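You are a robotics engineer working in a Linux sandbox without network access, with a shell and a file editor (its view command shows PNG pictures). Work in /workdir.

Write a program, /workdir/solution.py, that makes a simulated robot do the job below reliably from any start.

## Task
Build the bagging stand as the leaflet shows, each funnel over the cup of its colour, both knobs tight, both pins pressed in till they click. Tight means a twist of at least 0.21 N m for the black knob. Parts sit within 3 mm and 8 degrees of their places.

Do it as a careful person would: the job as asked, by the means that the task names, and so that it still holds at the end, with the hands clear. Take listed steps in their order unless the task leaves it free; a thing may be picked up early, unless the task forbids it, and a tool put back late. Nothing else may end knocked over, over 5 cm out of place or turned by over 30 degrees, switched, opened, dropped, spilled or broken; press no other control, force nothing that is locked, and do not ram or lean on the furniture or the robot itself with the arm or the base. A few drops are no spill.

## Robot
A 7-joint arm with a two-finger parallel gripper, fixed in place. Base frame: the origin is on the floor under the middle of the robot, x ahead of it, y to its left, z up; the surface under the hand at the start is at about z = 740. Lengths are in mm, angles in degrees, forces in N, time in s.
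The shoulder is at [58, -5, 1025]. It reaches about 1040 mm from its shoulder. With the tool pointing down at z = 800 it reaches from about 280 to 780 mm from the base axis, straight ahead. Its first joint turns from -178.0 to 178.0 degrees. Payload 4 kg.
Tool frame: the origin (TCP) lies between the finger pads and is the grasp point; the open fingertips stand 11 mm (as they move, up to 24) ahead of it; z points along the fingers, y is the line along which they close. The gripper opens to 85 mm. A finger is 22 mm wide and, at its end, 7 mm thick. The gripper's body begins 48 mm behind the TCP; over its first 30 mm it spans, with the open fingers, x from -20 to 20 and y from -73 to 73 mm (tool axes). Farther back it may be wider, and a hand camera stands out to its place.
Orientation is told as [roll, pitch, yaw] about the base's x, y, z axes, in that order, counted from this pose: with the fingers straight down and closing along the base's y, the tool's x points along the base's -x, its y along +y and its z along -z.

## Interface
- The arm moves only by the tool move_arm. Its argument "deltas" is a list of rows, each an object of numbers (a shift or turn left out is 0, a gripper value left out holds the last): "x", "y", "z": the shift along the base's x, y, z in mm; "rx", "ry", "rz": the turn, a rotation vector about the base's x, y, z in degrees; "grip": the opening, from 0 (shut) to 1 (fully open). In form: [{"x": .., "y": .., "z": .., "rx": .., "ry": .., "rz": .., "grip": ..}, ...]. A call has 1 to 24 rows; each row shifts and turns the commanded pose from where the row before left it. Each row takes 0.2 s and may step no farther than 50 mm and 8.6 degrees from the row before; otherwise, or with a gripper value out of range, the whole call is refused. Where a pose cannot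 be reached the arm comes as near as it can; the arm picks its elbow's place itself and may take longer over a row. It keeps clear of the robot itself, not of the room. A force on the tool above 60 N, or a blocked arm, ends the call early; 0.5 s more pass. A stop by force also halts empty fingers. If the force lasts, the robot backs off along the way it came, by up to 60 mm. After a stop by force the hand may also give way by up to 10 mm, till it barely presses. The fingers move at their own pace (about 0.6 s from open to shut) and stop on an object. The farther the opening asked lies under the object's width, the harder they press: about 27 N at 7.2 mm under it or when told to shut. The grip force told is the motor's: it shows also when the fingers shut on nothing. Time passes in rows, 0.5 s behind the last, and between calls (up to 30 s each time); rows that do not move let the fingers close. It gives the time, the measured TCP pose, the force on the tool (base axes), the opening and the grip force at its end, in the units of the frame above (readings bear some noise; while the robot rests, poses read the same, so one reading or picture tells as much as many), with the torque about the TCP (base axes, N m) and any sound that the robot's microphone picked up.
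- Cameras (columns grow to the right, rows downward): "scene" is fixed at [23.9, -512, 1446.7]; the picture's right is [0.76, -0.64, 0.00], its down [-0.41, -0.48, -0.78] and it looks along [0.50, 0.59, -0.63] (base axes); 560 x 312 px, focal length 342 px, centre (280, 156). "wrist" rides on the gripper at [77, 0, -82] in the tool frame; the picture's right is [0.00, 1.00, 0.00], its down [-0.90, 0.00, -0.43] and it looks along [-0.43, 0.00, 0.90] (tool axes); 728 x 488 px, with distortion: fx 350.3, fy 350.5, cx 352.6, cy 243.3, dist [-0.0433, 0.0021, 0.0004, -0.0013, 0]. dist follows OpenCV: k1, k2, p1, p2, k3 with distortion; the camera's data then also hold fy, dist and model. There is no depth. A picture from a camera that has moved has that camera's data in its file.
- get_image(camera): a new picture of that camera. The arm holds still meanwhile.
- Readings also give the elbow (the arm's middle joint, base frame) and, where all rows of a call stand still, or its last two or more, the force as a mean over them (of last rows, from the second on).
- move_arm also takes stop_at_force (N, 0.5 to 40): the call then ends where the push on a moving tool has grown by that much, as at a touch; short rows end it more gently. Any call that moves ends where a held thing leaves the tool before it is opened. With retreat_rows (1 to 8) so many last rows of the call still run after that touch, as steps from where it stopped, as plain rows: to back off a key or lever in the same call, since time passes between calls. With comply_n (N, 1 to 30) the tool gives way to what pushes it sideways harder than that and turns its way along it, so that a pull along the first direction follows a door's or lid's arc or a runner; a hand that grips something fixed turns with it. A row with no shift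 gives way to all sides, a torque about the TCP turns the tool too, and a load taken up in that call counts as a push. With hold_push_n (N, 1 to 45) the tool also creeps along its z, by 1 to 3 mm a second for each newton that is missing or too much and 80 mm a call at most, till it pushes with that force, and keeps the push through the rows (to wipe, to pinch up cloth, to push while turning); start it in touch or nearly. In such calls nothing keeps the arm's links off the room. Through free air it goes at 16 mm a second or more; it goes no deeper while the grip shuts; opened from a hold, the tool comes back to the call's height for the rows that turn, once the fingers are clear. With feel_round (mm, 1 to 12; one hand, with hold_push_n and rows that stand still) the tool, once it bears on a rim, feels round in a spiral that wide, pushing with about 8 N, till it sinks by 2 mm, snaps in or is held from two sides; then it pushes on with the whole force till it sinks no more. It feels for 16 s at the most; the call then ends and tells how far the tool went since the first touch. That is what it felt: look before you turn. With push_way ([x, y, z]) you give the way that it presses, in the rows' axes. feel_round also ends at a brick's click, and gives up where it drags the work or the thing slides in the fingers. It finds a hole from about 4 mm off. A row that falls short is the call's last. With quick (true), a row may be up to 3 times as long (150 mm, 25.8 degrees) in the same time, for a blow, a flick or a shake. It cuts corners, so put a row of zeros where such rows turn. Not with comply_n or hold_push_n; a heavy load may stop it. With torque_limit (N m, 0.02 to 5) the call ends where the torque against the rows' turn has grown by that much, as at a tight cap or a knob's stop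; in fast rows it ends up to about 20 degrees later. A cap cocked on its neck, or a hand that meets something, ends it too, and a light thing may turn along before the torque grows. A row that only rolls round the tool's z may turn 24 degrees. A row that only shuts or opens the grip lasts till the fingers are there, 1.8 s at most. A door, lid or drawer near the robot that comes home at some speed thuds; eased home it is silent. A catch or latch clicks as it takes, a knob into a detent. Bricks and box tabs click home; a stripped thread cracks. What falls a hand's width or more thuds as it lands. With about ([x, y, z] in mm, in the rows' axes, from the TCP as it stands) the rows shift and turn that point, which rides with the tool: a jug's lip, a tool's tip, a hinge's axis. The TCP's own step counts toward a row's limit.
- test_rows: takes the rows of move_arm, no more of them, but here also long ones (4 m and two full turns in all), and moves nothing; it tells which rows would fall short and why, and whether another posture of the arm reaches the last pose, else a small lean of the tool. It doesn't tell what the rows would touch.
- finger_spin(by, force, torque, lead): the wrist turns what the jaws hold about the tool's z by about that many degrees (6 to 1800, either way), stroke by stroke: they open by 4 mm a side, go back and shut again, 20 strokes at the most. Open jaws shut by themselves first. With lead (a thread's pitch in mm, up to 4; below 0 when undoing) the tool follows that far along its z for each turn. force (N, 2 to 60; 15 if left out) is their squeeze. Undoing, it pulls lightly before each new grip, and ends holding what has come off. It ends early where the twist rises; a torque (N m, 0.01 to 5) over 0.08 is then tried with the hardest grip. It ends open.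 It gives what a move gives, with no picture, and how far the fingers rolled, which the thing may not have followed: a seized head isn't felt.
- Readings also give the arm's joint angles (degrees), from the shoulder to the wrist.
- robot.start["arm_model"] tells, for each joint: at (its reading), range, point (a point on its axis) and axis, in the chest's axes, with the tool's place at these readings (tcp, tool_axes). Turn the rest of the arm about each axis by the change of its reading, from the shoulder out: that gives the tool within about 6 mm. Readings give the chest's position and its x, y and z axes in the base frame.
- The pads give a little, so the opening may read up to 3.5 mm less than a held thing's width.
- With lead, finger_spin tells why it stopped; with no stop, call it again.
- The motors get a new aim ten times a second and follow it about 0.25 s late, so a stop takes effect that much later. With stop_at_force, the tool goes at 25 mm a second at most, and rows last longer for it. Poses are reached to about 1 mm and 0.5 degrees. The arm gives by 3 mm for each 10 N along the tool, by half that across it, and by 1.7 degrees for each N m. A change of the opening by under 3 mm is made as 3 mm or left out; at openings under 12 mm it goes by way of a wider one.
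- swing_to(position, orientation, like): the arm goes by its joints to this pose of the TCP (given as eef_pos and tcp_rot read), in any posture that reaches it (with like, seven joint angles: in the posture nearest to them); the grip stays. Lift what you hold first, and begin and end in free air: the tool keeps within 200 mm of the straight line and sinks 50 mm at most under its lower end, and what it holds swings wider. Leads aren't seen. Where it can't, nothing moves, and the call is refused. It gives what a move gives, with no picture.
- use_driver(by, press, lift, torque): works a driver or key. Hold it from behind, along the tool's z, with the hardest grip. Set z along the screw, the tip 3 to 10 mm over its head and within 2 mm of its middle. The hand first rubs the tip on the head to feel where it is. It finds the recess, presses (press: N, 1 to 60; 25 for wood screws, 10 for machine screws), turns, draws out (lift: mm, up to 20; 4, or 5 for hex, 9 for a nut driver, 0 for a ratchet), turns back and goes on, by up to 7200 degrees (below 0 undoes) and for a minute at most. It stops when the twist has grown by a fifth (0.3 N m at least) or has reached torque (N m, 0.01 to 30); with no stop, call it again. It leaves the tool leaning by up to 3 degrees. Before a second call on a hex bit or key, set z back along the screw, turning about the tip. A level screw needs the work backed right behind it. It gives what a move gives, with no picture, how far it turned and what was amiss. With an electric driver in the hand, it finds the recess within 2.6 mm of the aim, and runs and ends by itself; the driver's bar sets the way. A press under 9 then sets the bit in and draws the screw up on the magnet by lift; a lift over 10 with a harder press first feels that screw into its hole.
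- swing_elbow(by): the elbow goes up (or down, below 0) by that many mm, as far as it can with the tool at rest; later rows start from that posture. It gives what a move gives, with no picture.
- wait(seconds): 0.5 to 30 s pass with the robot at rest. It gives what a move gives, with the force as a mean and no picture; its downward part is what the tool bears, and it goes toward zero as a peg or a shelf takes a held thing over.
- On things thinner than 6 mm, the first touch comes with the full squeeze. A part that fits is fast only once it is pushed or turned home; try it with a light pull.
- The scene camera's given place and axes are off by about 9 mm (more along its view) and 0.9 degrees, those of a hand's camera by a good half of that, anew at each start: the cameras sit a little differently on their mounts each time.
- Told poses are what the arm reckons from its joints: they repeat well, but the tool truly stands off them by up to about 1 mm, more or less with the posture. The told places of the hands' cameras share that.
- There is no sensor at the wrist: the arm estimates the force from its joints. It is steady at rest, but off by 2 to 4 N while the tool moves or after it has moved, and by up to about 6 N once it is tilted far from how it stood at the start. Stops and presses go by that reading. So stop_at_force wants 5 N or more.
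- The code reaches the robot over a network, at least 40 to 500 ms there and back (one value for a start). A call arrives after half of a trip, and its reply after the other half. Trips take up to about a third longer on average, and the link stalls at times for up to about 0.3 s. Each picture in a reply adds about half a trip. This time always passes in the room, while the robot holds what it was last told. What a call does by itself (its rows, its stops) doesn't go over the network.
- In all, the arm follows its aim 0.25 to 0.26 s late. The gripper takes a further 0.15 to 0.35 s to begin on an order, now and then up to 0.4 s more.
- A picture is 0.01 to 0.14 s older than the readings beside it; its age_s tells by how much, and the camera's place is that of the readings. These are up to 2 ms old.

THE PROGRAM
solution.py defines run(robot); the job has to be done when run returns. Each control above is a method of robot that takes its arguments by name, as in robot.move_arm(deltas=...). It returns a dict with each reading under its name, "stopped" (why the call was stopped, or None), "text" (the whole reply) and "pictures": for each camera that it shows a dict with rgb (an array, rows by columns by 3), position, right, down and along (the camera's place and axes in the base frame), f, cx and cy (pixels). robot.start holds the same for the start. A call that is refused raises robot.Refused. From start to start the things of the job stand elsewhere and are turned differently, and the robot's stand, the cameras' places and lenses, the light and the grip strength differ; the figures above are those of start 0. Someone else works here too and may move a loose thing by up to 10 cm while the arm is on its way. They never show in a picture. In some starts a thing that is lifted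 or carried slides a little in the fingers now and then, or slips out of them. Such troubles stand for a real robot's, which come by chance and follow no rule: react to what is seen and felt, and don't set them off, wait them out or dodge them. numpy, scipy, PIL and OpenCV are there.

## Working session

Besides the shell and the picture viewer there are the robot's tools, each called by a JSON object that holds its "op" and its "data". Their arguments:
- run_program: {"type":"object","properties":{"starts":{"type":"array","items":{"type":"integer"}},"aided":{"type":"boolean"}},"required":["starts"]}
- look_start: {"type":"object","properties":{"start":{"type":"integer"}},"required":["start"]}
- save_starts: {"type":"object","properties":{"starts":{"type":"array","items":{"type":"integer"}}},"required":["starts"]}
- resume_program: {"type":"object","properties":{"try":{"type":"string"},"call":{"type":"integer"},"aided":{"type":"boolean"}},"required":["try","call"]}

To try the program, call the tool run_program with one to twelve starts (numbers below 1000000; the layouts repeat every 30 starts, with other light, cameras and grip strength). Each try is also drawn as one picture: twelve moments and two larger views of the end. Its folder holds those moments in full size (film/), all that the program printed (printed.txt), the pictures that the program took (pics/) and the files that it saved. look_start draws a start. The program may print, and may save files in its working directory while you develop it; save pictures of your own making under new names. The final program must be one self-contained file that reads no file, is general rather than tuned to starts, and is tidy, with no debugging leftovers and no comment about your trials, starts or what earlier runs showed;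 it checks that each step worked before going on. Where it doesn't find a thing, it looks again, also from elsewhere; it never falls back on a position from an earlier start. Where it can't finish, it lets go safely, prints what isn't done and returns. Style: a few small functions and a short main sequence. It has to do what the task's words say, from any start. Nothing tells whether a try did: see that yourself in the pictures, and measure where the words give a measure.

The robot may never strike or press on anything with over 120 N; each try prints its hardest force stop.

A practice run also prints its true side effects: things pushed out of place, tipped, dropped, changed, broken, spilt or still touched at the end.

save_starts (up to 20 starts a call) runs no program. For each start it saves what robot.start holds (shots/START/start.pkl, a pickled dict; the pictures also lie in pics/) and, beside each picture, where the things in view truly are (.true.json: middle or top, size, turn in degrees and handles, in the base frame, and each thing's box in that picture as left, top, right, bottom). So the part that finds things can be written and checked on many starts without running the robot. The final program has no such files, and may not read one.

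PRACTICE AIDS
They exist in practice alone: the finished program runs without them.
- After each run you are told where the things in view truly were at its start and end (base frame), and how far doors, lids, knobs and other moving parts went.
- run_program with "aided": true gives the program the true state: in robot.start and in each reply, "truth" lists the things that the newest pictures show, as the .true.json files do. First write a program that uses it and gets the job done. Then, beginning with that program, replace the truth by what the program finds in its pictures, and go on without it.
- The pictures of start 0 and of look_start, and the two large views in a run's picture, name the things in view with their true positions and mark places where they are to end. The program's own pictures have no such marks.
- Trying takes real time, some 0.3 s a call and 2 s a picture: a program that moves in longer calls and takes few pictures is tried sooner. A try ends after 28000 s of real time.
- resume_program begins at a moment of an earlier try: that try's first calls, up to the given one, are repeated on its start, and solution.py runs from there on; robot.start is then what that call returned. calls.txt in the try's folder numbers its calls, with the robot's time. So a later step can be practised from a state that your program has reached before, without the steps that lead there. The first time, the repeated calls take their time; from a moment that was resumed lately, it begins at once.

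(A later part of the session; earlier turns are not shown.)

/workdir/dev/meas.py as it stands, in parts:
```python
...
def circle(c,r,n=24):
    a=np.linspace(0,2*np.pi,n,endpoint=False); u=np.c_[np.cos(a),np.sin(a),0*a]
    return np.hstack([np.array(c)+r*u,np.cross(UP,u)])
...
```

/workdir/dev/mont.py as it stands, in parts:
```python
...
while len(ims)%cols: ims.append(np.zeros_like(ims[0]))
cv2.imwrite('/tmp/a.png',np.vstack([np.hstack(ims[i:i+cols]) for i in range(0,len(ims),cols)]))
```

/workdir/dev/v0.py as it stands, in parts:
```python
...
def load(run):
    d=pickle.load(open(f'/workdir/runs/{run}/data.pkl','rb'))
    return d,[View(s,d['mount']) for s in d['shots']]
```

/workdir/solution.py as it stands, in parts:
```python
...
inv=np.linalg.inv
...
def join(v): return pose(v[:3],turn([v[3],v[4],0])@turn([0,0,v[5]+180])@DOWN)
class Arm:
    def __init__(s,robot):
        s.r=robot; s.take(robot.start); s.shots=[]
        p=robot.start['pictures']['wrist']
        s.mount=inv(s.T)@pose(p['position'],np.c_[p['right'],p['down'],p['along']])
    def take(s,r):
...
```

```bash
cd /workdir; mkdir -p dev/src
cat > dev/src/10_geometry.py <<'E'
"""Builds the bagging stand of the leaflet. Lengths are in mm, angles in degrees."""
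import itertools
from dataclasses import dataclass, field, replace
from functools import lru_cache

import cv2
import numpy as np
from numpy.linalg import inv, norm
from scipy import ndimage
from scipy.spatial.transform import Rotation
import pickle, time, traceback  # dbg

# ---------------------------------------------------------------- geometry

X, Y, Z = np.eye(3)
TOOL_DOWN = np.diag([-1.0, 1.0, -1.0])


def unit(v):
    return v / (norm(v, axis=-1, keepdims=True) + 1e-12)


def wrap(angle):
    return (angle + 180) % 360 - 180


def turn(rotation_vector):
    return cv2.Rodrigues(np.radians(np.array(rotation_vector, float)))[0]


def turn_of(rotation):
    return Rotation.from_matrix(rotation).as_rotvec(degrees=True)


def angle_between(a, b):
    return np.degrees(np.arctan2(norm(np.cross(a, b)), np.dot(a, b)))


def turn_onto(a, b):
    """The shortest rotation that takes direction a to direction b."""
    axis = np.cross(a, b)
    if norm(axis) < 1e-9:
        axis = np.cross(a, X if abs(a[0]) < 0.9 else Y)
    return turn(unit(axis) * angle_between(a, b))


def pose(place=(0, 0, 0), rotation=np.eye(3)):
    matrix = np.eye(4)
    matrix[:3, :3], matrix[:3, 3] = rotation, place
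    return matrix


def nudge(six):
    return pose(six[:3], turn(six[3:]))


def apply(frame, points):
    return np.asarray(points, float) @ frame[:3, :3].T + frame[:3, 3]


def ring(radius, height, count):
    """Points on a level circle and their tangents."""
    angles = (np.arange(count) + 0.5) * 2 * np.pi / count
    out = np.c_[np.cos(angles), np.sin(angles), np.zeros(count)]
    return np.c_[radius * out + height * Z, -out[:, 1], out[:, 0], out[:, 2]]


def stroke(a, b, spacing):
    """Points on a straight edge and their tangents."""
    count = int(np.clip(norm(b - a) / spacing, 1, 24))
    share = (np.arange(count)[:, None] + 0.5) / count
    return np.c_[a + share * (b - a), np.tile(unit(b - a), (count, 1))]


class Lathe:
    """A solid of revolution about z, from the (radius, height) corners of its section."""
    CELL = 0.1

    def __init__(self, *section):
        self.section = np.array(section, float)
        radius, height = self.section.max(0)
        self.section[:, 1] -= height / 2
        self.half = np.array([radius, radius, height / 2])
        self.span = self.half[1:] + 4
        solid = np.zeros((int(2 * self.span[1] / self.CELL) + 2, int(self.span[0] / self.CELL) + 2), np.uint8)
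        cv2.fillPoly(solid, [np.round((self.section + [0, self.span[1]]) / self.CELL).astype(np.int32)], 1)
        self.table = self.CELL * (ndimage.distance_transform_edt(1 - solid) - ndimage.distance_transform_edt(solid))
        rings = [ring(r, z, int(np.clip(2.2 * r, 10, 48))) for r, z in self.section if r > 0]
        self.rims = np.vstack(rings)
        sides = itertools.combinations(np.flatnonzero(np.diff(self.section[:, 1], prepend=np.inf) >= 0), 1)
        self.hull = self.rims[:, :3]

    def distance(self, points):
        r, z = np.hypot(points[..., 0], points[..., 1]), points[..., 2]
        r_in, z_in = np.minimum(r, self.span[0]), np.clip(z, -self.span[1], self.span[1])
        near = self.table[((z_in + self.span[1]) / self.CELL + 0.5).astype(int), (r_in / self.CELL + 0.5).astype(int)]
        return near + np.hypot(r - r_in, z - z_in)

    def edges(self, eye):
        """Its rims, and the lines where its flanks turn away from the eye."""
        found = [self.rims]
        for (r1, z1), (r2, z2) in zip(self.section, self.section[1:]):
            if z2 - z1 > 3:
                cosine = (r1 + (r2 - r1) / (z2 - z1) * (eye[2] - z1)) / (np.hypot(*eye[:2]) + 1e-9)
                for side in (-1, 1) if abs(cosine) < 1 else ():
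                    angle = np.arctan2(eye[1], eye[0]) + side * np.arccos(cosine)
                    out = np.array([np.cos(angle), np.sin(angle), 0])
                    found.append(stroke(r1 * out + z1 * Z, r2 * out + z2 * Z, 2.5))
        return np.vstack(found)


class Block:
    """A box about the origin, with (x, y, radius) bores along z."""

    def __init__(self, size, bores=(), lines=()):
        self.half, self.bores, self.lines = np.array(size) / 2, bores, lines
        self.hull = np.array(list(itertools.product((-1, 1), repeat=3))) * self.half

    def distance(self, points):
        over = abs(points) - self.half
        gap = norm(np.maximum(over, 0), axis=-1) + np.minimum(over.max(-1), 0)
        for x, y, radius in self.bores:
            gap = np.maximum(gap, radius - np.hypot(points[..., 0] - x, points[..., 1] - y))
        return gap

    @lru_cache(maxsize=64)
    def outline(self):
        pairs = [(a, b) for a, b in itertools.combinations(self.hull, 2) if np.count_nonzero(a - b) == 1]
        found = [stroke(np.array(a, float), np.array(b, float), 2.5) for a, b in [*pairs, *self.lines]]
        for (x, y, radius), side in itertools.product(self.bores, (-1, 1)):
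            found.append(ring(radius, side * self.half[2], int(np.clip(2.2 * radius, 16, 32))) + [x, y, 0, 0, 0, 0])
        return np.vstack(found)

    def edges(self, eye):
        return self.outline()


@dataclass(eq=False)
class Thing:
    name: str
    shape: object
    pose: np.ndarray
    views: list = field(default_factory=list)
    score: float = 0.0

    @property
    def place(self):
        return self.pose[:3, 3]

    def moved(self, frame):
        return replace(self, pose=frame @ self.pose)

    def local(self, points):
        return (points - self.place) @ self.pose[:3, :3]

    def distance(self, points):
        return self.shape.distance(self.local(points))

    def hides(self, points, eye):
        """Which of the points lie behind this thing, seen from the eye."""
        start = self.local(points)
        way = self.local(eye) - start
        cuts = (np.array([-1, 1])[:, None, None] * self.shape.half - start) / (way + 1e-9)
        enter, leave = np.maximum(cuts.min(0).max(1), 0), np.minimum(cuts.max(0).min(1), 1)
        hidden = leave > enter
        if hidden.any():
            along = np.linspace(enter[hidden], leave[hidden], 32)[..., None]
            hidden[hidden] = (self.shape.distance(start[hidden] + along * way[hidden]) < -0.25).any(0)
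        return hidden


def box(name, low, high, bores=()):
    low, high = np.array(low, float), np.array(high, float)
    middle = (low + high) / 2
    return Thing(name, Block(abs(high - low), [(x - middle[0], y - middle[1], r) for x, y, r in bores]), pose(middle))


def standing(name, shape, x, y, z):
    return Thing(name, shape, pose((x, y, z + shape.half[2])))


E
sed -i '/sides = itertools.combinations/d' dev/src/10_geometry.py
cat > dev/src/20_models.py <<'E'
# ---------------------------------------------------------------- the kit and the hand
# The board's frame lies on the table under the board's middle: x to the robot's right, y away from it.

TABLE_Z = 740
BOARD_TOP, BASE_TOP, ROD_TOP = 9, 23, 123
ROW_Y, SEAT_X, ROD_X = 97, (-72, 0, 72), (-124, 124)
PIN_X, PIN_Y = -60, (27, -5)

CUP = Lathe((0, 0), (20.5, 0), (20.5, 52), (18.5, 52), (18.5, 2), (0, 2))
FUNNEL = Lathe((10.5, 0), (12.5, 0), (12.5, 20), (17, 20), (17, 23), (13.5, 23), (28, 46), (28, 60),
               (26, 60), (26, 46), (10.5, 23))
TUBE = Lathe((4.7, 0), (9, 0), (9, 70), (4.7, 70))
WASHER = Lathe((4.7, 0), (11, 0), (11, 8), (4.7, 8))
KNOB = Lathe((4.3, 0), (15, 0), (15, 18), (4.3, 18))
PIN = Lathe((0, 0), (3, 0), (3, 48), (1, 52), (0, 52))
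ROD = Lathe((0, 0), (4, 0), (4, ROD_TOP - BASE_TOP), (0, ROD_TOP - BASE_TOP))
BRIDGE = Block((276, 48, 8), [(x, 0, 13.7) for x in SEAT_X] + [(x, 0, 4.7) for x in ROD_X])
PAD = Block((150, 56, 11), [(-60, y, 4) for y in (-16, 16)])
KEEPER = Block((18, 54, 12), [(0, y, 4) for y in (-16, 16)])

BOARD = box("board", (-370, -160, 0), (370, 160, BOARD_TOP))
BASE = box("base", (-142, -27, BOARD_TOP), (142, 137, BASE_TOP),
           [(x, ROW_Y, 21.2) for x in SEAT_X] + [(PIN_X, y, 3.2) for y in PIN_Y])
RODS = [standing("rod", ROD, x, ROW_Y, BASE_TOP) for x in ROD_X]
RACKS = [box("rack", (-322, -90, BOARD_TOP), (-278, 150, 31), [(-300, y, 13.7) for y in (-60, 30, 120)]),
         box("rack", (-232, -88, BOARD_TOP), (-178, 148, 17), [(-205, y, 21.2) for y in (-60, 30, 120)]),
         box("rack", (276, 120, BOARD_TOP), (344, 140, 23), [(x, 130, 3.8) for x in (288, 332)])]


def fingertip(width):
    """How far the fingertips stand ahead of the TCP at this opening."""
    return np.sqrt(57.5 ** 2 - (width / 2 - 5.5) ** 2) - 33


def link(a, b, breadth):
    """A finger link between two joints in the tool's y-z plane."""
    a, b = np.array([0, *a]), np.array([0, *b])
    along = unit(b - a)
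    return Thing("hand", Block((breadth, 12, norm(b - a) + 10)), pose((a + b) / 2, np.c_[X, np.cross(along, X), along]))


@lru_cache(maxsize=None)
def hand(width):
    """The gripper, its cameras and the wrist as boxes in the tool's frame."""
    face, tip = width / 2, fingertip(width)
    knuckle = (min(62.5, 56 + 0.14 * width), -63.5 - 0.27 * width)
    finger = [box("pad", (-11, face, tip - 37.5), (11, face + 7.5, tip)),
              box("hand", (-10, face + 7, tip - 42), (10, face + 13.5, tip - 6)),
              link((face + 7.5, tip - 44.5), (face + 25.5, tip - 51), 28),
              link((face + 7.5, tip - 44.5), (13, -77.5), 39),
              link((face + 25.5, tip - 51), knuckle, 36),
              link((30.6, -83.5), knuckle, 28)]
    body = [box("hand", (-18, -28, -80), (18, 28, -48)),
            box("hand", (-20, -42, -105), (20, 42, -70)),
            box("hand", (-56, -17, -122), (-30, 17, -82)),
            box("hand", (30, -47, -172), (82, 47, -132)),
            box("camera", (60, -18, -128), (102, 18, -82)),
            Thing("hand", Lathe((0, 0), (46, 0), (46, 160), (39, 200), (39, 255), (0, 255)), pose((0, 0, -227)))]
    return finger + [part.moved(pose(rotation=turn(180 * Z))) for part in finger] + body


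E
cat > dev/src/30_fit.py <<'E'
# ---------------------------------------------------------------- fitting shapes to pictures

class View:
    """A picture of the hand camera, with the pose of the hand that took it."""

    def __init__(self, picture, mount, correction, width):
        self.rgb = picture["rgb"]
        self.smooth = cv2.GaussianBlur(self.rgb.astype(np.float32), (0, 0), 0.6)
        self.told = camera_pose(picture)
        self.tool = self.told @ inv(mount)
        self.camera = self.told @ correction
        self.focal = np.array([picture["f"], picture.get("fy", picture["f"])])
        self.centre = np.array([picture["cx"], picture["cy"]])
        self.lens = picture.get("dist", np.zeros(5))
        self.hand = [part.moved(self.tool) for part in hand(round(width)) if part.place[2] > -65]

    @property
    def eye(self):
        return self.camera[:3, 3]

    def project(self, points):
        """The pixels of points of the base frame; those out of the lens's field go far off."""
        seen = (points - self.eye) @ self.camera[:3, :3]
        depth = np.maximum(seen[..., 2], 1)
        x, y = np.clip(seen[..., 0] / depth, -1.7, 1.7), np.clip(seen[..., 1] / depth, -1.7, 1.7)
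        k1, k2, p1, p2 = self.lens[:4]
        r2 = x * x + y * y
        gain = 1 + k1 * r2 + k2 * r2 * r2 + 2 * (p1 * y + p2 * x)
        return np.stack([x * gain + p2 * r2, y * gain + p1 * r2], -1) * self.focal + self.centre

    def frames(self, pixels, margin=3):
        return ((pixels > margin) & (pixels < np.array(self.rgb.shape[1::-1]) - 1 - margin)).all(-1)


def camera_pose(picture):
    axes = np.c_[picture["right"], picture["down"], picture["along"]]
    return pose(picture["position"], Rotation.from_matrix(axes).as_matrix())


def sample(image, pixels):
    return cv2.remap(image, pixels.astype(np.float32), None, cv2.INTER_LINEAR)


def visible_edges(view, things, others):
    """The edge points of the things that nothing hides, with their tangents."""
    found = []
    for thing in things:
        edges = thing.shape.edges(thing.local(view.eye))
        found.append(np.c_[apply(thing.pose, edges[:, :3]), edges[:, 3:] @ thing.pose[:3, :3].T])
    edges = np.vstack(found)
    edges = edges[view.frames(view.project(edges[:, :3]))]
    if len(edges):
        sights = unit(edges[:, :3] - view.eye)
        for thing in [*things, *others, *view.hand]:
            way, size = thing.place - view.eye, norm(thing.shape.half)
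            if len(edges) and (sights @ way).max() ** 2 > way @ way - size ** 2:
                shown = ~thing.hides(edges[:, :3], view.eye)
                edges, sights = edges[shown], sights[shown]
    return edges


def match_edges(view, edges, reach):
    """For each edge point: the way across the edge, the pixels to the picture's edge, and its clarity."""
    pixels = view.project(edges[:, :3])
    along = unit(view.project(edges[:, :3] + 0.05 * edges[:, 3:]) - pixels)
    across = along[:, ::-1] * [-1, 1]
    steps = np.arange(-reach - 1, reach + 1.1, 0.5)
    lines = pixels[:, None] + steps[:, None] * across[:, None]
    colours = sum(sample(view.smooth, lines + side * along[:, None]) for side in (-1, 0, 1)) / 3
    slope = norm(colours[:, 2:] - colours[:, :-2], axis=2)
    before, peak, after = slope[:, :-2], slope[:, 1:-1], slope[:, 2:]
    contrast = peak / (colours[:, 2:-2].mean(2) + 40)
    merit = ((peak >= before) & (peak > after)) * np.sqrt(contrast) * np.exp(-(steps[2:-2] / reach) ** 2)
    best = np.arange(len(edges)), merit.argmax(1)
    offset = steps[2:-2][best[1]] + 0.25 * (before - after)[best] / np.minimum((before + after - 2 * peak)[best], -1e-6)
    clarity = np.clip((contrast[best] - 0.02) / 0.05, 0, 1) * (merit[best] > 0)
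    return across, np.clip(offset, -reach - 1, reach + 1), clarity


def twist_rows(points, gradients, frame):
    """How much small shifts and turns of a frame move its points along the gradients."""
    points, gradients = (points - frame[:3, 3]) @ frame[:3, :3], gradients @ frame[:3, :3]
    return np.c_[gradients, np.radians(np.cross(points, gradients))]


def edge_equations(view, edges, reach, frame):
    """Rows for a move of the frame (six) and of the camera (six), the offsets to meet, and their weights."""
    across, offset, clarity = match_edges(view, edges, reach)
    seen = (edges[:, :3] - view.eye) @ view.camera[:3, :3]
    sideways = across * view.focal / seen[:, 2:]
    gradients = np.c_[sideways, -(sideways * seen[:, :2]).sum(1) / seen[:, 2]] @ view.camera[:3, :3].T
    return np.c_[twist_rows(edges[:, :3], gradients, frame), -twist_rows(edges[:, :3], gradients, view.camera),
                 offset, clarity]


def robust_step(rows, offsets, clarity, reach, spread, strayed):
    """Least squares that heeds no outliers, with a pull back to where the fit began."""
    pull, step = 0.5 / np.square(spread), np.zeros(len(spread))
    for _ in range(4):
        weighted = rows.T * clarity / (1 + ((offsets - rows @ step) / (0.3 * reach)) ** 2)
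        step = np.linalg.solve(weighted @ rows + np.diag(pull), weighted @ offsets - pull * strayed)
    return step


def fit(views, things, frame, spread, reaches, others=()):
    """Moves the frame that carries the things till their edges meet the pictures'. Gives it and a score (0 to 1)."""
    strayed, score = np.zeros(6), 0.0
    for reach in reaches:
        placed = [thing.moved(frame) for thing in things]
        seen = [(view, visible_edges(view, placed, others)) for view in views]
        rows = [edge_equations(view, edges, reach, frame) for view, edges in seen if len(edges)]
        if sum(map(len, rows)) < 8:
            return frame, 0.0
        rows = np.vstack(rows)
        step = robust_step(rows[:, :6], rows[:, 12], rows[:, 13], reach, spread, strayed)
        frame, strayed = frame @ nudge(step), strayed + step
        score = np.mean(rows[:, 13] * np.exp(-0.5 * (rows[:, 12] - rows[:, :6] @ step) ** 2 / 0.7 ** 2))
    return frame, score


def refit(thing, views, others, spread=(5, 5, 5, 15, 15, 15), reaches=(5, 4, 3, 2, 2)):
    found, score = fit(views, [replace(thing, pose=np.eye(4))], thing.pose, spread, reaches, others)
    return replace(thing, pose=found, score=score)


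def calibrate(views, things, board, correction):
    """Fits the board's pose and the camera's seat on the hand together."""
    spread, strayed = [30, 30, 1.5, 0.05, 0.05, 5] + [5, 5, 5, 0.5, 0.5, 0.5], np.zeros(12)
    for reach in (14, 10, 8, 6, 4, 3, 2, 2):
        placed = [thing.moved(board) for thing in things]
        seen = [(view, visible_edges(view, placed, [])) for view in views]
        rows = np.vstack([edge_equations(view, edges, reach, board) for view, edges in seen if len(edges)])
        step = robust_step(rows[:, :12], rows[:, 12], rows[:, 13], reach, spread, strayed)
        board, correction, strayed = board @ nudge(step[:6]), correction @ nudge(step[6:]), strayed + step
        for view in views:
            view.camera = view.told @ correction
    return board, correction


E
cat > dev/build.py <<'E'
import sys,glob,re
src=''.join(open(f).read() for f in sorted(glob.glob('/workdir/dev/src/*.py')))
if 'final' in sys.argv:
    src=re.sub(r'# dbg-begin.*?# dbg-end\n','',src,flags=re.S)
    src=''.join(l for l in src.splitlines(True) if not l.rstrip().endswith('# dbg'))
for a in sys.argv[1:]:
    if a.endswith('.py'): src+='\n\n'+open(a).read()
open('/workdir/solution.py','w').write(src.rstrip('\n')+'\n')
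E
cat > dev/lib.py <<'E'
import glob as _g
for _f in sorted(_g.glob('/workdir/dev/src/*.py')): exec(compile(open(_f).read(),_f,'exec'))
np.set_printoptions(precision=2,suppress=True,linewidth=200)
DATA=['009_start%d'%s for s in (61,62,63,64,66,68,70,74,76,77,78,84)]
def load(run):
    d=pickle.load(open(f'/workdir/runs/{run}/data.pkl','rb')); V=[]
    for s in d['shots']:
        if s['cam']!='wrist': continue
        p=dict(s['pic']); p['rgb']=cv2.imdecode(p['rgb'],1)
        v=View(p,d['mount'],np.eye(4),s['width']); v.tag=s['tag']; v.truth=s['truth']; v.width=s['width']; V.append(v)
    return d,V
def overlay(v,things,others=(),sc=2,around=None,size=110,col=(255,0,255)):
    im=cv2.resize(v.rgb[...,::-1],None,fx=sc,fy=sc,interpolation=cv2.INTER_CUBIC)
    if things:
      for u in (v.project(visible_edges(v,things,others)[:,:3])+.5)*sc-.5:
        cv2.circle(im,tuple(np.round(u*16).astype(int)),14,col,-1,cv2.LINE_AA,4)
    if around is not None:
        c=(v.project(np.array(around))*sc); return cv2.getRectSubPix(im,(int(size*sc),int(size*sc)),tuple(map(float,c)))
    return im
def grid(ims,cols,f='/tmp/a.png'):
    h=max(i.shape[0] for i in ims); w=max(i.shape[1] for i in ims)
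    ims=[np.pad(i,((0,h-i.shape[0]),(0,w-i.shape[1]),(0,0))) for i in ims]
    while len(ims)%cols: ims.append(np.zeros_like(ims[0]))
    cv2.imwrite(f,np.vstack([np.hstack(ims[i:i+cols]) for i in range(0,len(ims),cols)]))
def truth_of(V):
    out=[]
    for v in V:
        for t in v.truth or []:
            if not any(t['name']==o['name'] and norm(np.subtract(t['centre'],o['centre']))<4 for o in out): out.append(t)
    return out
def ortho(v,B,z,x0,x1,y0,y1,sc):
    Xg,Yg=np.meshgrid(np.arange(x0,x1,1/sc),np.arange(y1,y0,-1/sc))
    return cv2.remap(v.rgb,v.project(apply(B,np.stack([Xg,Yg,Xg*0+z],-1))).astype(np.float32),None,cv2.INTER_CUBIC)[...,::-1].copy()
def calibrated(run,tags=('survey','cal','over')):
    d,V=load(run)
    B,C=calibrate([v for v in V if v.tag in tags],[BOARD,BASE,*RACKS,standing('bridge',BRIDGE,0,-100,21)],d['B'],np.eye(4))
    for v in V: v.camera=v.told@C
    return d,V,B,C
E
cat > /tmp/t.py <<'E'
exec(open('/workdir/dev/lib.py').read())
for run in DATA:
    t=time.time(); d,V,B,C=calibrated(run); D=inv(d['B'])@B
    pads=[p for p in hand(85) if p.name=='pad']; v=V[2]; h=v.hand; v.hand=[]
    F,s=fit([v],pads,v.tool,[3,3,3,.01,.01,.01],(8,6,4,3,2,2)); v.hand=h
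    print(run,D[:3,3],turn_of(D[:3,:3]),C[:3,3],'pads',(inv(v.tool)@F)[:3,3],round(s,2),round(time.time()-t,1))
d,V,B,C=calibrated('009_start61')
fixed=[t.moved(B) for t in [BOARD,BASE,*RACKS,*RODS,standing('bridge',BRIDGE,0,-100,21),standing('pad',PAD,260,-110,17)]]
v=V[1];a=overlay(v,fixed+[p.moved(v.tool) for p in hand(85) if p.name=='pad'])[:760,380:1300]; v=V[4]; b=overlay(v,fixed)[:760,300:1000]
cv2.imwrite('/tmp/a.png',np.hstack([a,b]))
E
python3 /tmp/t.py
```

```text
009_start61 [-2.69  0.44  0.81] [ 0.34 -0.02  0.13] [-3.37 -1.08  0.7 ] pads [ 2.22  0.87 -1.47] 0.39 1.2
009_start62 [-0.64 -0.8   0.58] [ 0.23 -0.08  0.01] [ 2.04 -0.67 -3.38] pads [1.49 1.14 0.02] 0.55 0.9
009_start63 [-0.21  1.71  0.37] [ 0.3  -0.11  0.04] [-0.32  3.27 -0.1 ] pads [0.93 0.62 0.24] 0.38 0.8
009_start64 [-1.42 -0.29 -0.81] [ 0.26 -0.1   0.  ] [-7.78  2.89  2.  ] pads [ 0.79 -0.38 -0.54] 0.35 1.0
009_start66 [-0.91  1.22  1.88] [ 0.26 -0.12  0.08] [ 2.87 -2.63 -8.94] pads [0.59 0.87 0.52] 0.27 0.9
009_start68 [ 1.51 -2.   -0.88] [ 0.14 -0.16 -0.12] [2.72 4.54 6.58] pads [1.45 0.62 0.6 ] 0.34 0.9
009_start70 [ 1.68  0.35 -0.03] [ 0.27 -0.07 -0.01] [-4.62  2.64  1.79] pads [ 0.65 -0.32 -0.36] 0.33 0.7
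009_start74 [ 1.62 -0.09  1.54] [ 0.24 -0.08  0.  ] [-3.57 -0.06  1.4 ] pads [-0.29 -0.14 -1.57] 0.53 1.0
009_start76 [ 0.79  0.16 -0.28] [ 0.18 -0.1   0.  ] [-6.7   2.4   3.05] pads [ 0.38 -0.64 -0.67] 0.36 0.9
009_start77 [-0.68  1.93 -0.27] [0.27 0.   0.07] [-4.26  3.41  5.13] pads [-0.95 -0.29  0.24] 0.44 0.7
009_start78 [-0.93  0.56 -1.26] [ 0.2  -0.07 -0.02] [4.66 2.84 2.04] pads [1.22 1.34 0.85] 0.37 0.8
009_start84 [ 0.49 -0.2  -0.56] [ 0.23 -0.02 -0.  ] [  1.02   2.6  -18.63] pads [ 0.95 -0.48  0.13] 0.31 0.8
```

View /tmp/a.png

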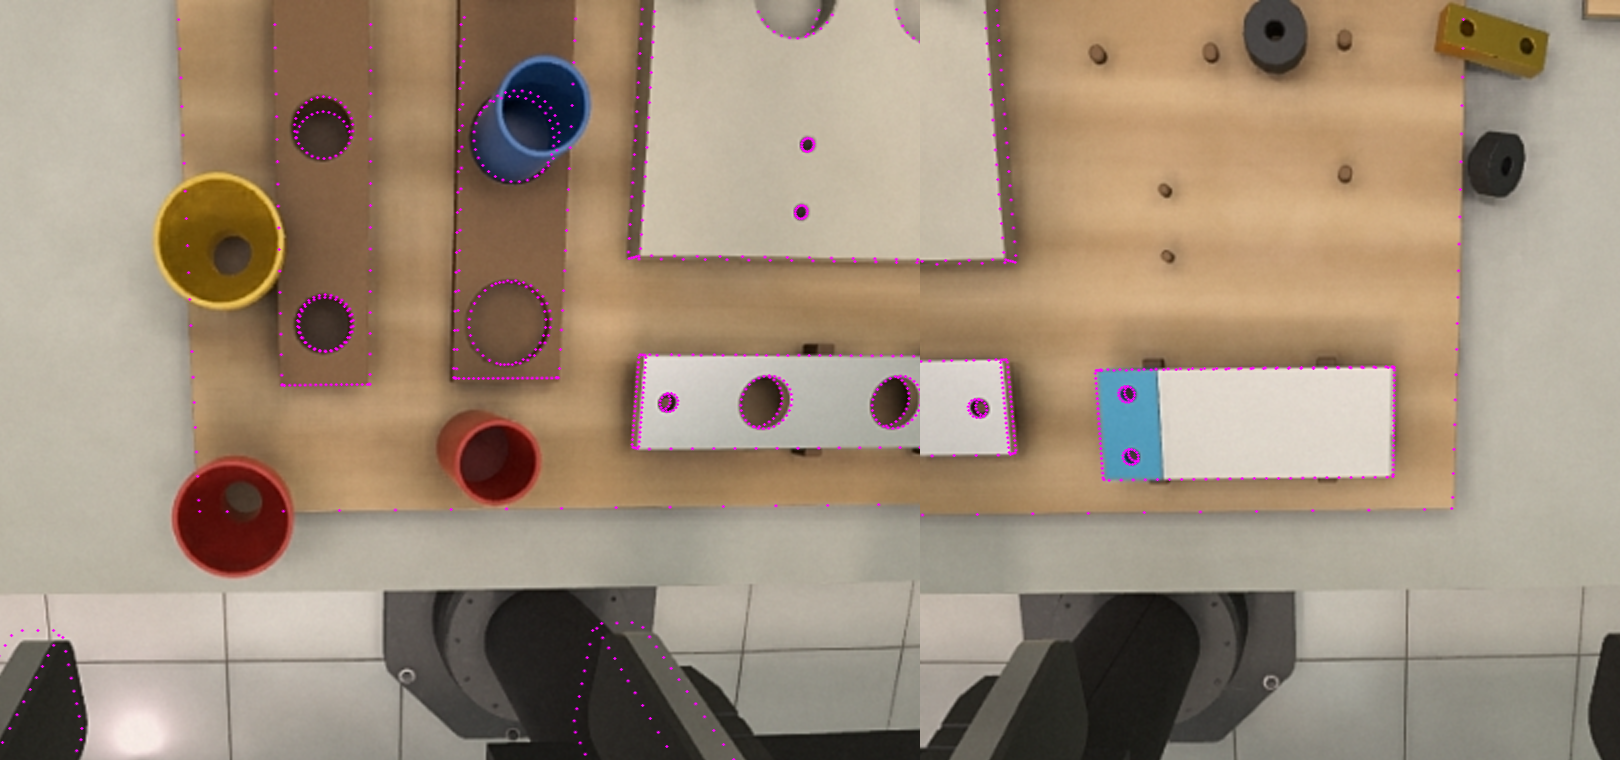

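```bash
cd /workdir; cat > dev/dims.py <<'E'
exec(open('/workdir/dev/lib.py').read())
def all_edges(v,things,F):
    out=[]
    for t in things:
        t=t.moved(F); e=t.shape.edges(t.local(v.eye)); out.append(np.c_[apply(t.pose,e[:,:3]),e[:,3:]@t.pose[:3,:3].T])
    return np.vstack(out)
def dimfit(build,p,cases,spread,reaches=(3,2,2,2),prior=1.5):
    """cases: [views, frame, others]; each gets its own 6-dof pose."""
    names=list(p); x=np.array([p[k] for k in names],float); x0=x.copy()
    for reach in reaches:
        mk=lambda x:build(**dict(zip(names,x))); T0=mk(x); Ts=[mk(x+.003*e) for e in np.eye(len(x))]
        H=np.eye(len(x))*.5/prior**2; g=H@(x0-x); S=[]
        for c in cases:
            c[1],s=fit(c[0],T0,c[1],spread,(reach,),c[2]); S.append(s); R=[]
            for v in c[0]:
                E=all_edges(v,T0,c[1]); vis=visible_edges(v,[t.moved(c[1]) for t in T0],c[2])
                if len(vis)<5: continue
                m=np.isin(E[:,0]+1e3*E[:,1]+1e6*E[:,2],vis[:,0]+1e3*vis[:,1]+1e6*vis[:,2])
                eq=edge_equations(v,E[m],reach,c[1]); G=eq[:,:3]@c[1][:3,:3].T; cols=[]
                for T in Ts:
                    E2=all_edges(v,T,c[1]); cols.append(((E2-E)[m,:3]*G).sum(1)/.003 if E2.shape==E.shape else np.zeros(m.sum()))
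                R.append(np.c_[eq[:,:6],np.array(cols).T,eq[:,12:]])
            if not R: continue
            R=np.vstack(R); o,w=R[:,-2],R[:,-1]/(1+(R[:,-2]/(.3*reach))**2); J=R[:,:-2]
            A=J.T@(w[:,None]*J); b=J.T@(w*o); A[:6,:6]+=np.diag(.5/np.square(spread)); K=A[6:,:6]@inv(A[:6,:6])
            H+=A[6:,6:]-K@A[:6,6:]; g+=b[6:]-K@b[:6]
        x+=np.linalg.solve(H,g)
    print('score',round(np.mean(S),3),dict(zip(names,x.round(2).tolist())))
    return dict(zip(names,x))
E
cat > /tmp/t.py <<'E'
exec(open('/workdir/dev/dims.py').read())
def build(zb,yb,yr,py,px,pr,rr,r1x,r1w,r1z,r1l,r2w,r2z,r2l,hz,hw,hd,rodz,rodr,bhr,brr,pdr,bx,by,bw,bd):
    return [box('b',(-bx,-by,0),(bx,by,9)),box('b',(-bw,yb-bd,9),(bw,yb+bd,zb),[(x,yr,rr) for x in SEAT_X]+[(px,py+y,pr) for y in(-16,16)]),
      box('r',(r1x-r1w,30-r1l,9),(r1x+r1w,30+r1l,r1z),[(r1x,y,13.7) for y in(-60,30,120)]),box('r',(-205-r2w,30-r2l,9),(-205+r2w,30+r2l,r2z),[(-205,y,21.2) for y in(-60,30,120)]),
      box('r',(310-hw,130-hd,9),(310+hw,130+hd,hz)),standing('x',Block((276,48,8),[(x,0,bhr) for x in SEAT_X]+[(x,0,brr) for x in ROD_X]),0,-100,21),standing('p',Block((150,56,11),[(-60,y,pdr) for y in(-16,16)]),260,-110,17)]+[standing('r',Lathe((0,0),(rodr,0),(rodr,rodz-zb),(0,rodz-zb)),x,yr,zb) for x in ROD_X]
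p=dict(zb=24,yb=55,yr=97,py=11,px=-60,pr=3.2,rr=21.2,r1x=-300,r1w=22,r1z=31,r1l=120,r2w=27,r2z=17,r2l=118,hz=23,hw=34,hd=10,rodz=123,rodr=4,bhr=13.7,brr=4.7,pdr=4,bx=370,by=160,bw=142,bd=82)
cases=[]; pads=[]
for run in DATA:
    d,V,B,C=calibrated(run)
    cases+=[[[v],B,[]] for v in V if v.tag!='over']
    for v in V[1::3]:
        import copy; w=copy.copy(v); w.hand=[]; pads.append([[w],w.tool,[]])
dimfit(build,p,cases,[3,3,3,1,1,1])
def bp(face,th,tip,x,ch):
    out=[]
    for s in (1,-1):
        b=box('p',(-x,s*face,tip-37.5),(x,s*(face+th),tip)); E=b.shape.outline()
        out.append(b)
    return out
d,V,B,C=calibrated('009_start61'); v=V[4]
cv2.imwrite('/tmp/a.png',np.hstack([cv2.resize((255*(v.rgb[290:410,150:260,::-1]/255.)**.6).astype(np.uint8),None,fx=5,fy=5,interpolation=cv2.INTER_CUBIC) for v in (V[5],V[6],calibrated('009_start70')[1][5])]))
E
python3 /tmp/t.py
```

```text
score 0.754 {'zb': 24.06, 'yb': 55.16, 'yr': 97.07, 'py': 10.97, 'px': -60.12, 'pr': 3.17, 'rr': 21.37, 'r1x': -300.11, 'r1w': 21.97, 'r1z': 30.11, 'r1l': 119.93, 'r2w': 27.9, 'r2z': 16.26, 'r2l': 120.11, 'hz': 24.44, 'hw': 34.77, 'hd': 10.32, 'rodz': 121.81, 'rodr': 3.9, 'bhr': 13.7, 'brr': 4.6, 'pdr': 3.66, 'bx': 369.59, 'by': 159.56, 'bw': 142.17, 'bd': 82.08}
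```

View /tmp/a.png

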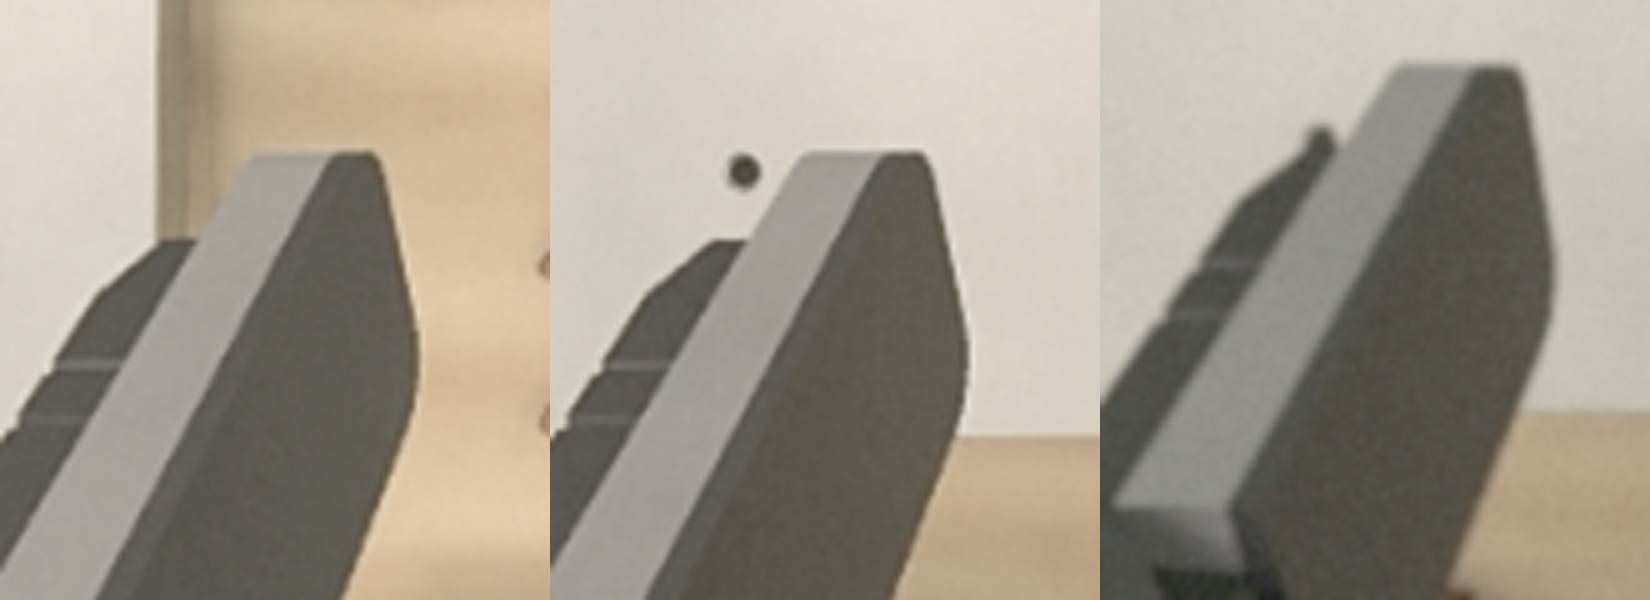

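```bash
cd /workdir && ls -R dev | head -50 && cat dev/build.py
```

```text
dev:
base.py
build.py
core.py
dims.py
lib.py
meas.py
mont.py
src
v0.py

dev/src:
10_geometry.py
20_models.py
30_fit.py
import sys,glob,re
src=''.join(open(f).read() for f in sorted(glob.glob('/workdir/dev/src/*.py')))
if 'final' in sys.argv:
    src=re.sub(r'# dbg-begin.*?# dbg-end\n','',src,flags=re.S)
    src=''.join(l for l in src.splitlines(True) if not l.rstrip().endswith('# dbg'))
for a in sys.argv[1:]:
    if a.endswith('.py'): src+='\n\n'+open(a).read()
open('/workdir/solution.py','w').write(src.rstrip('\n')+'\n')
```

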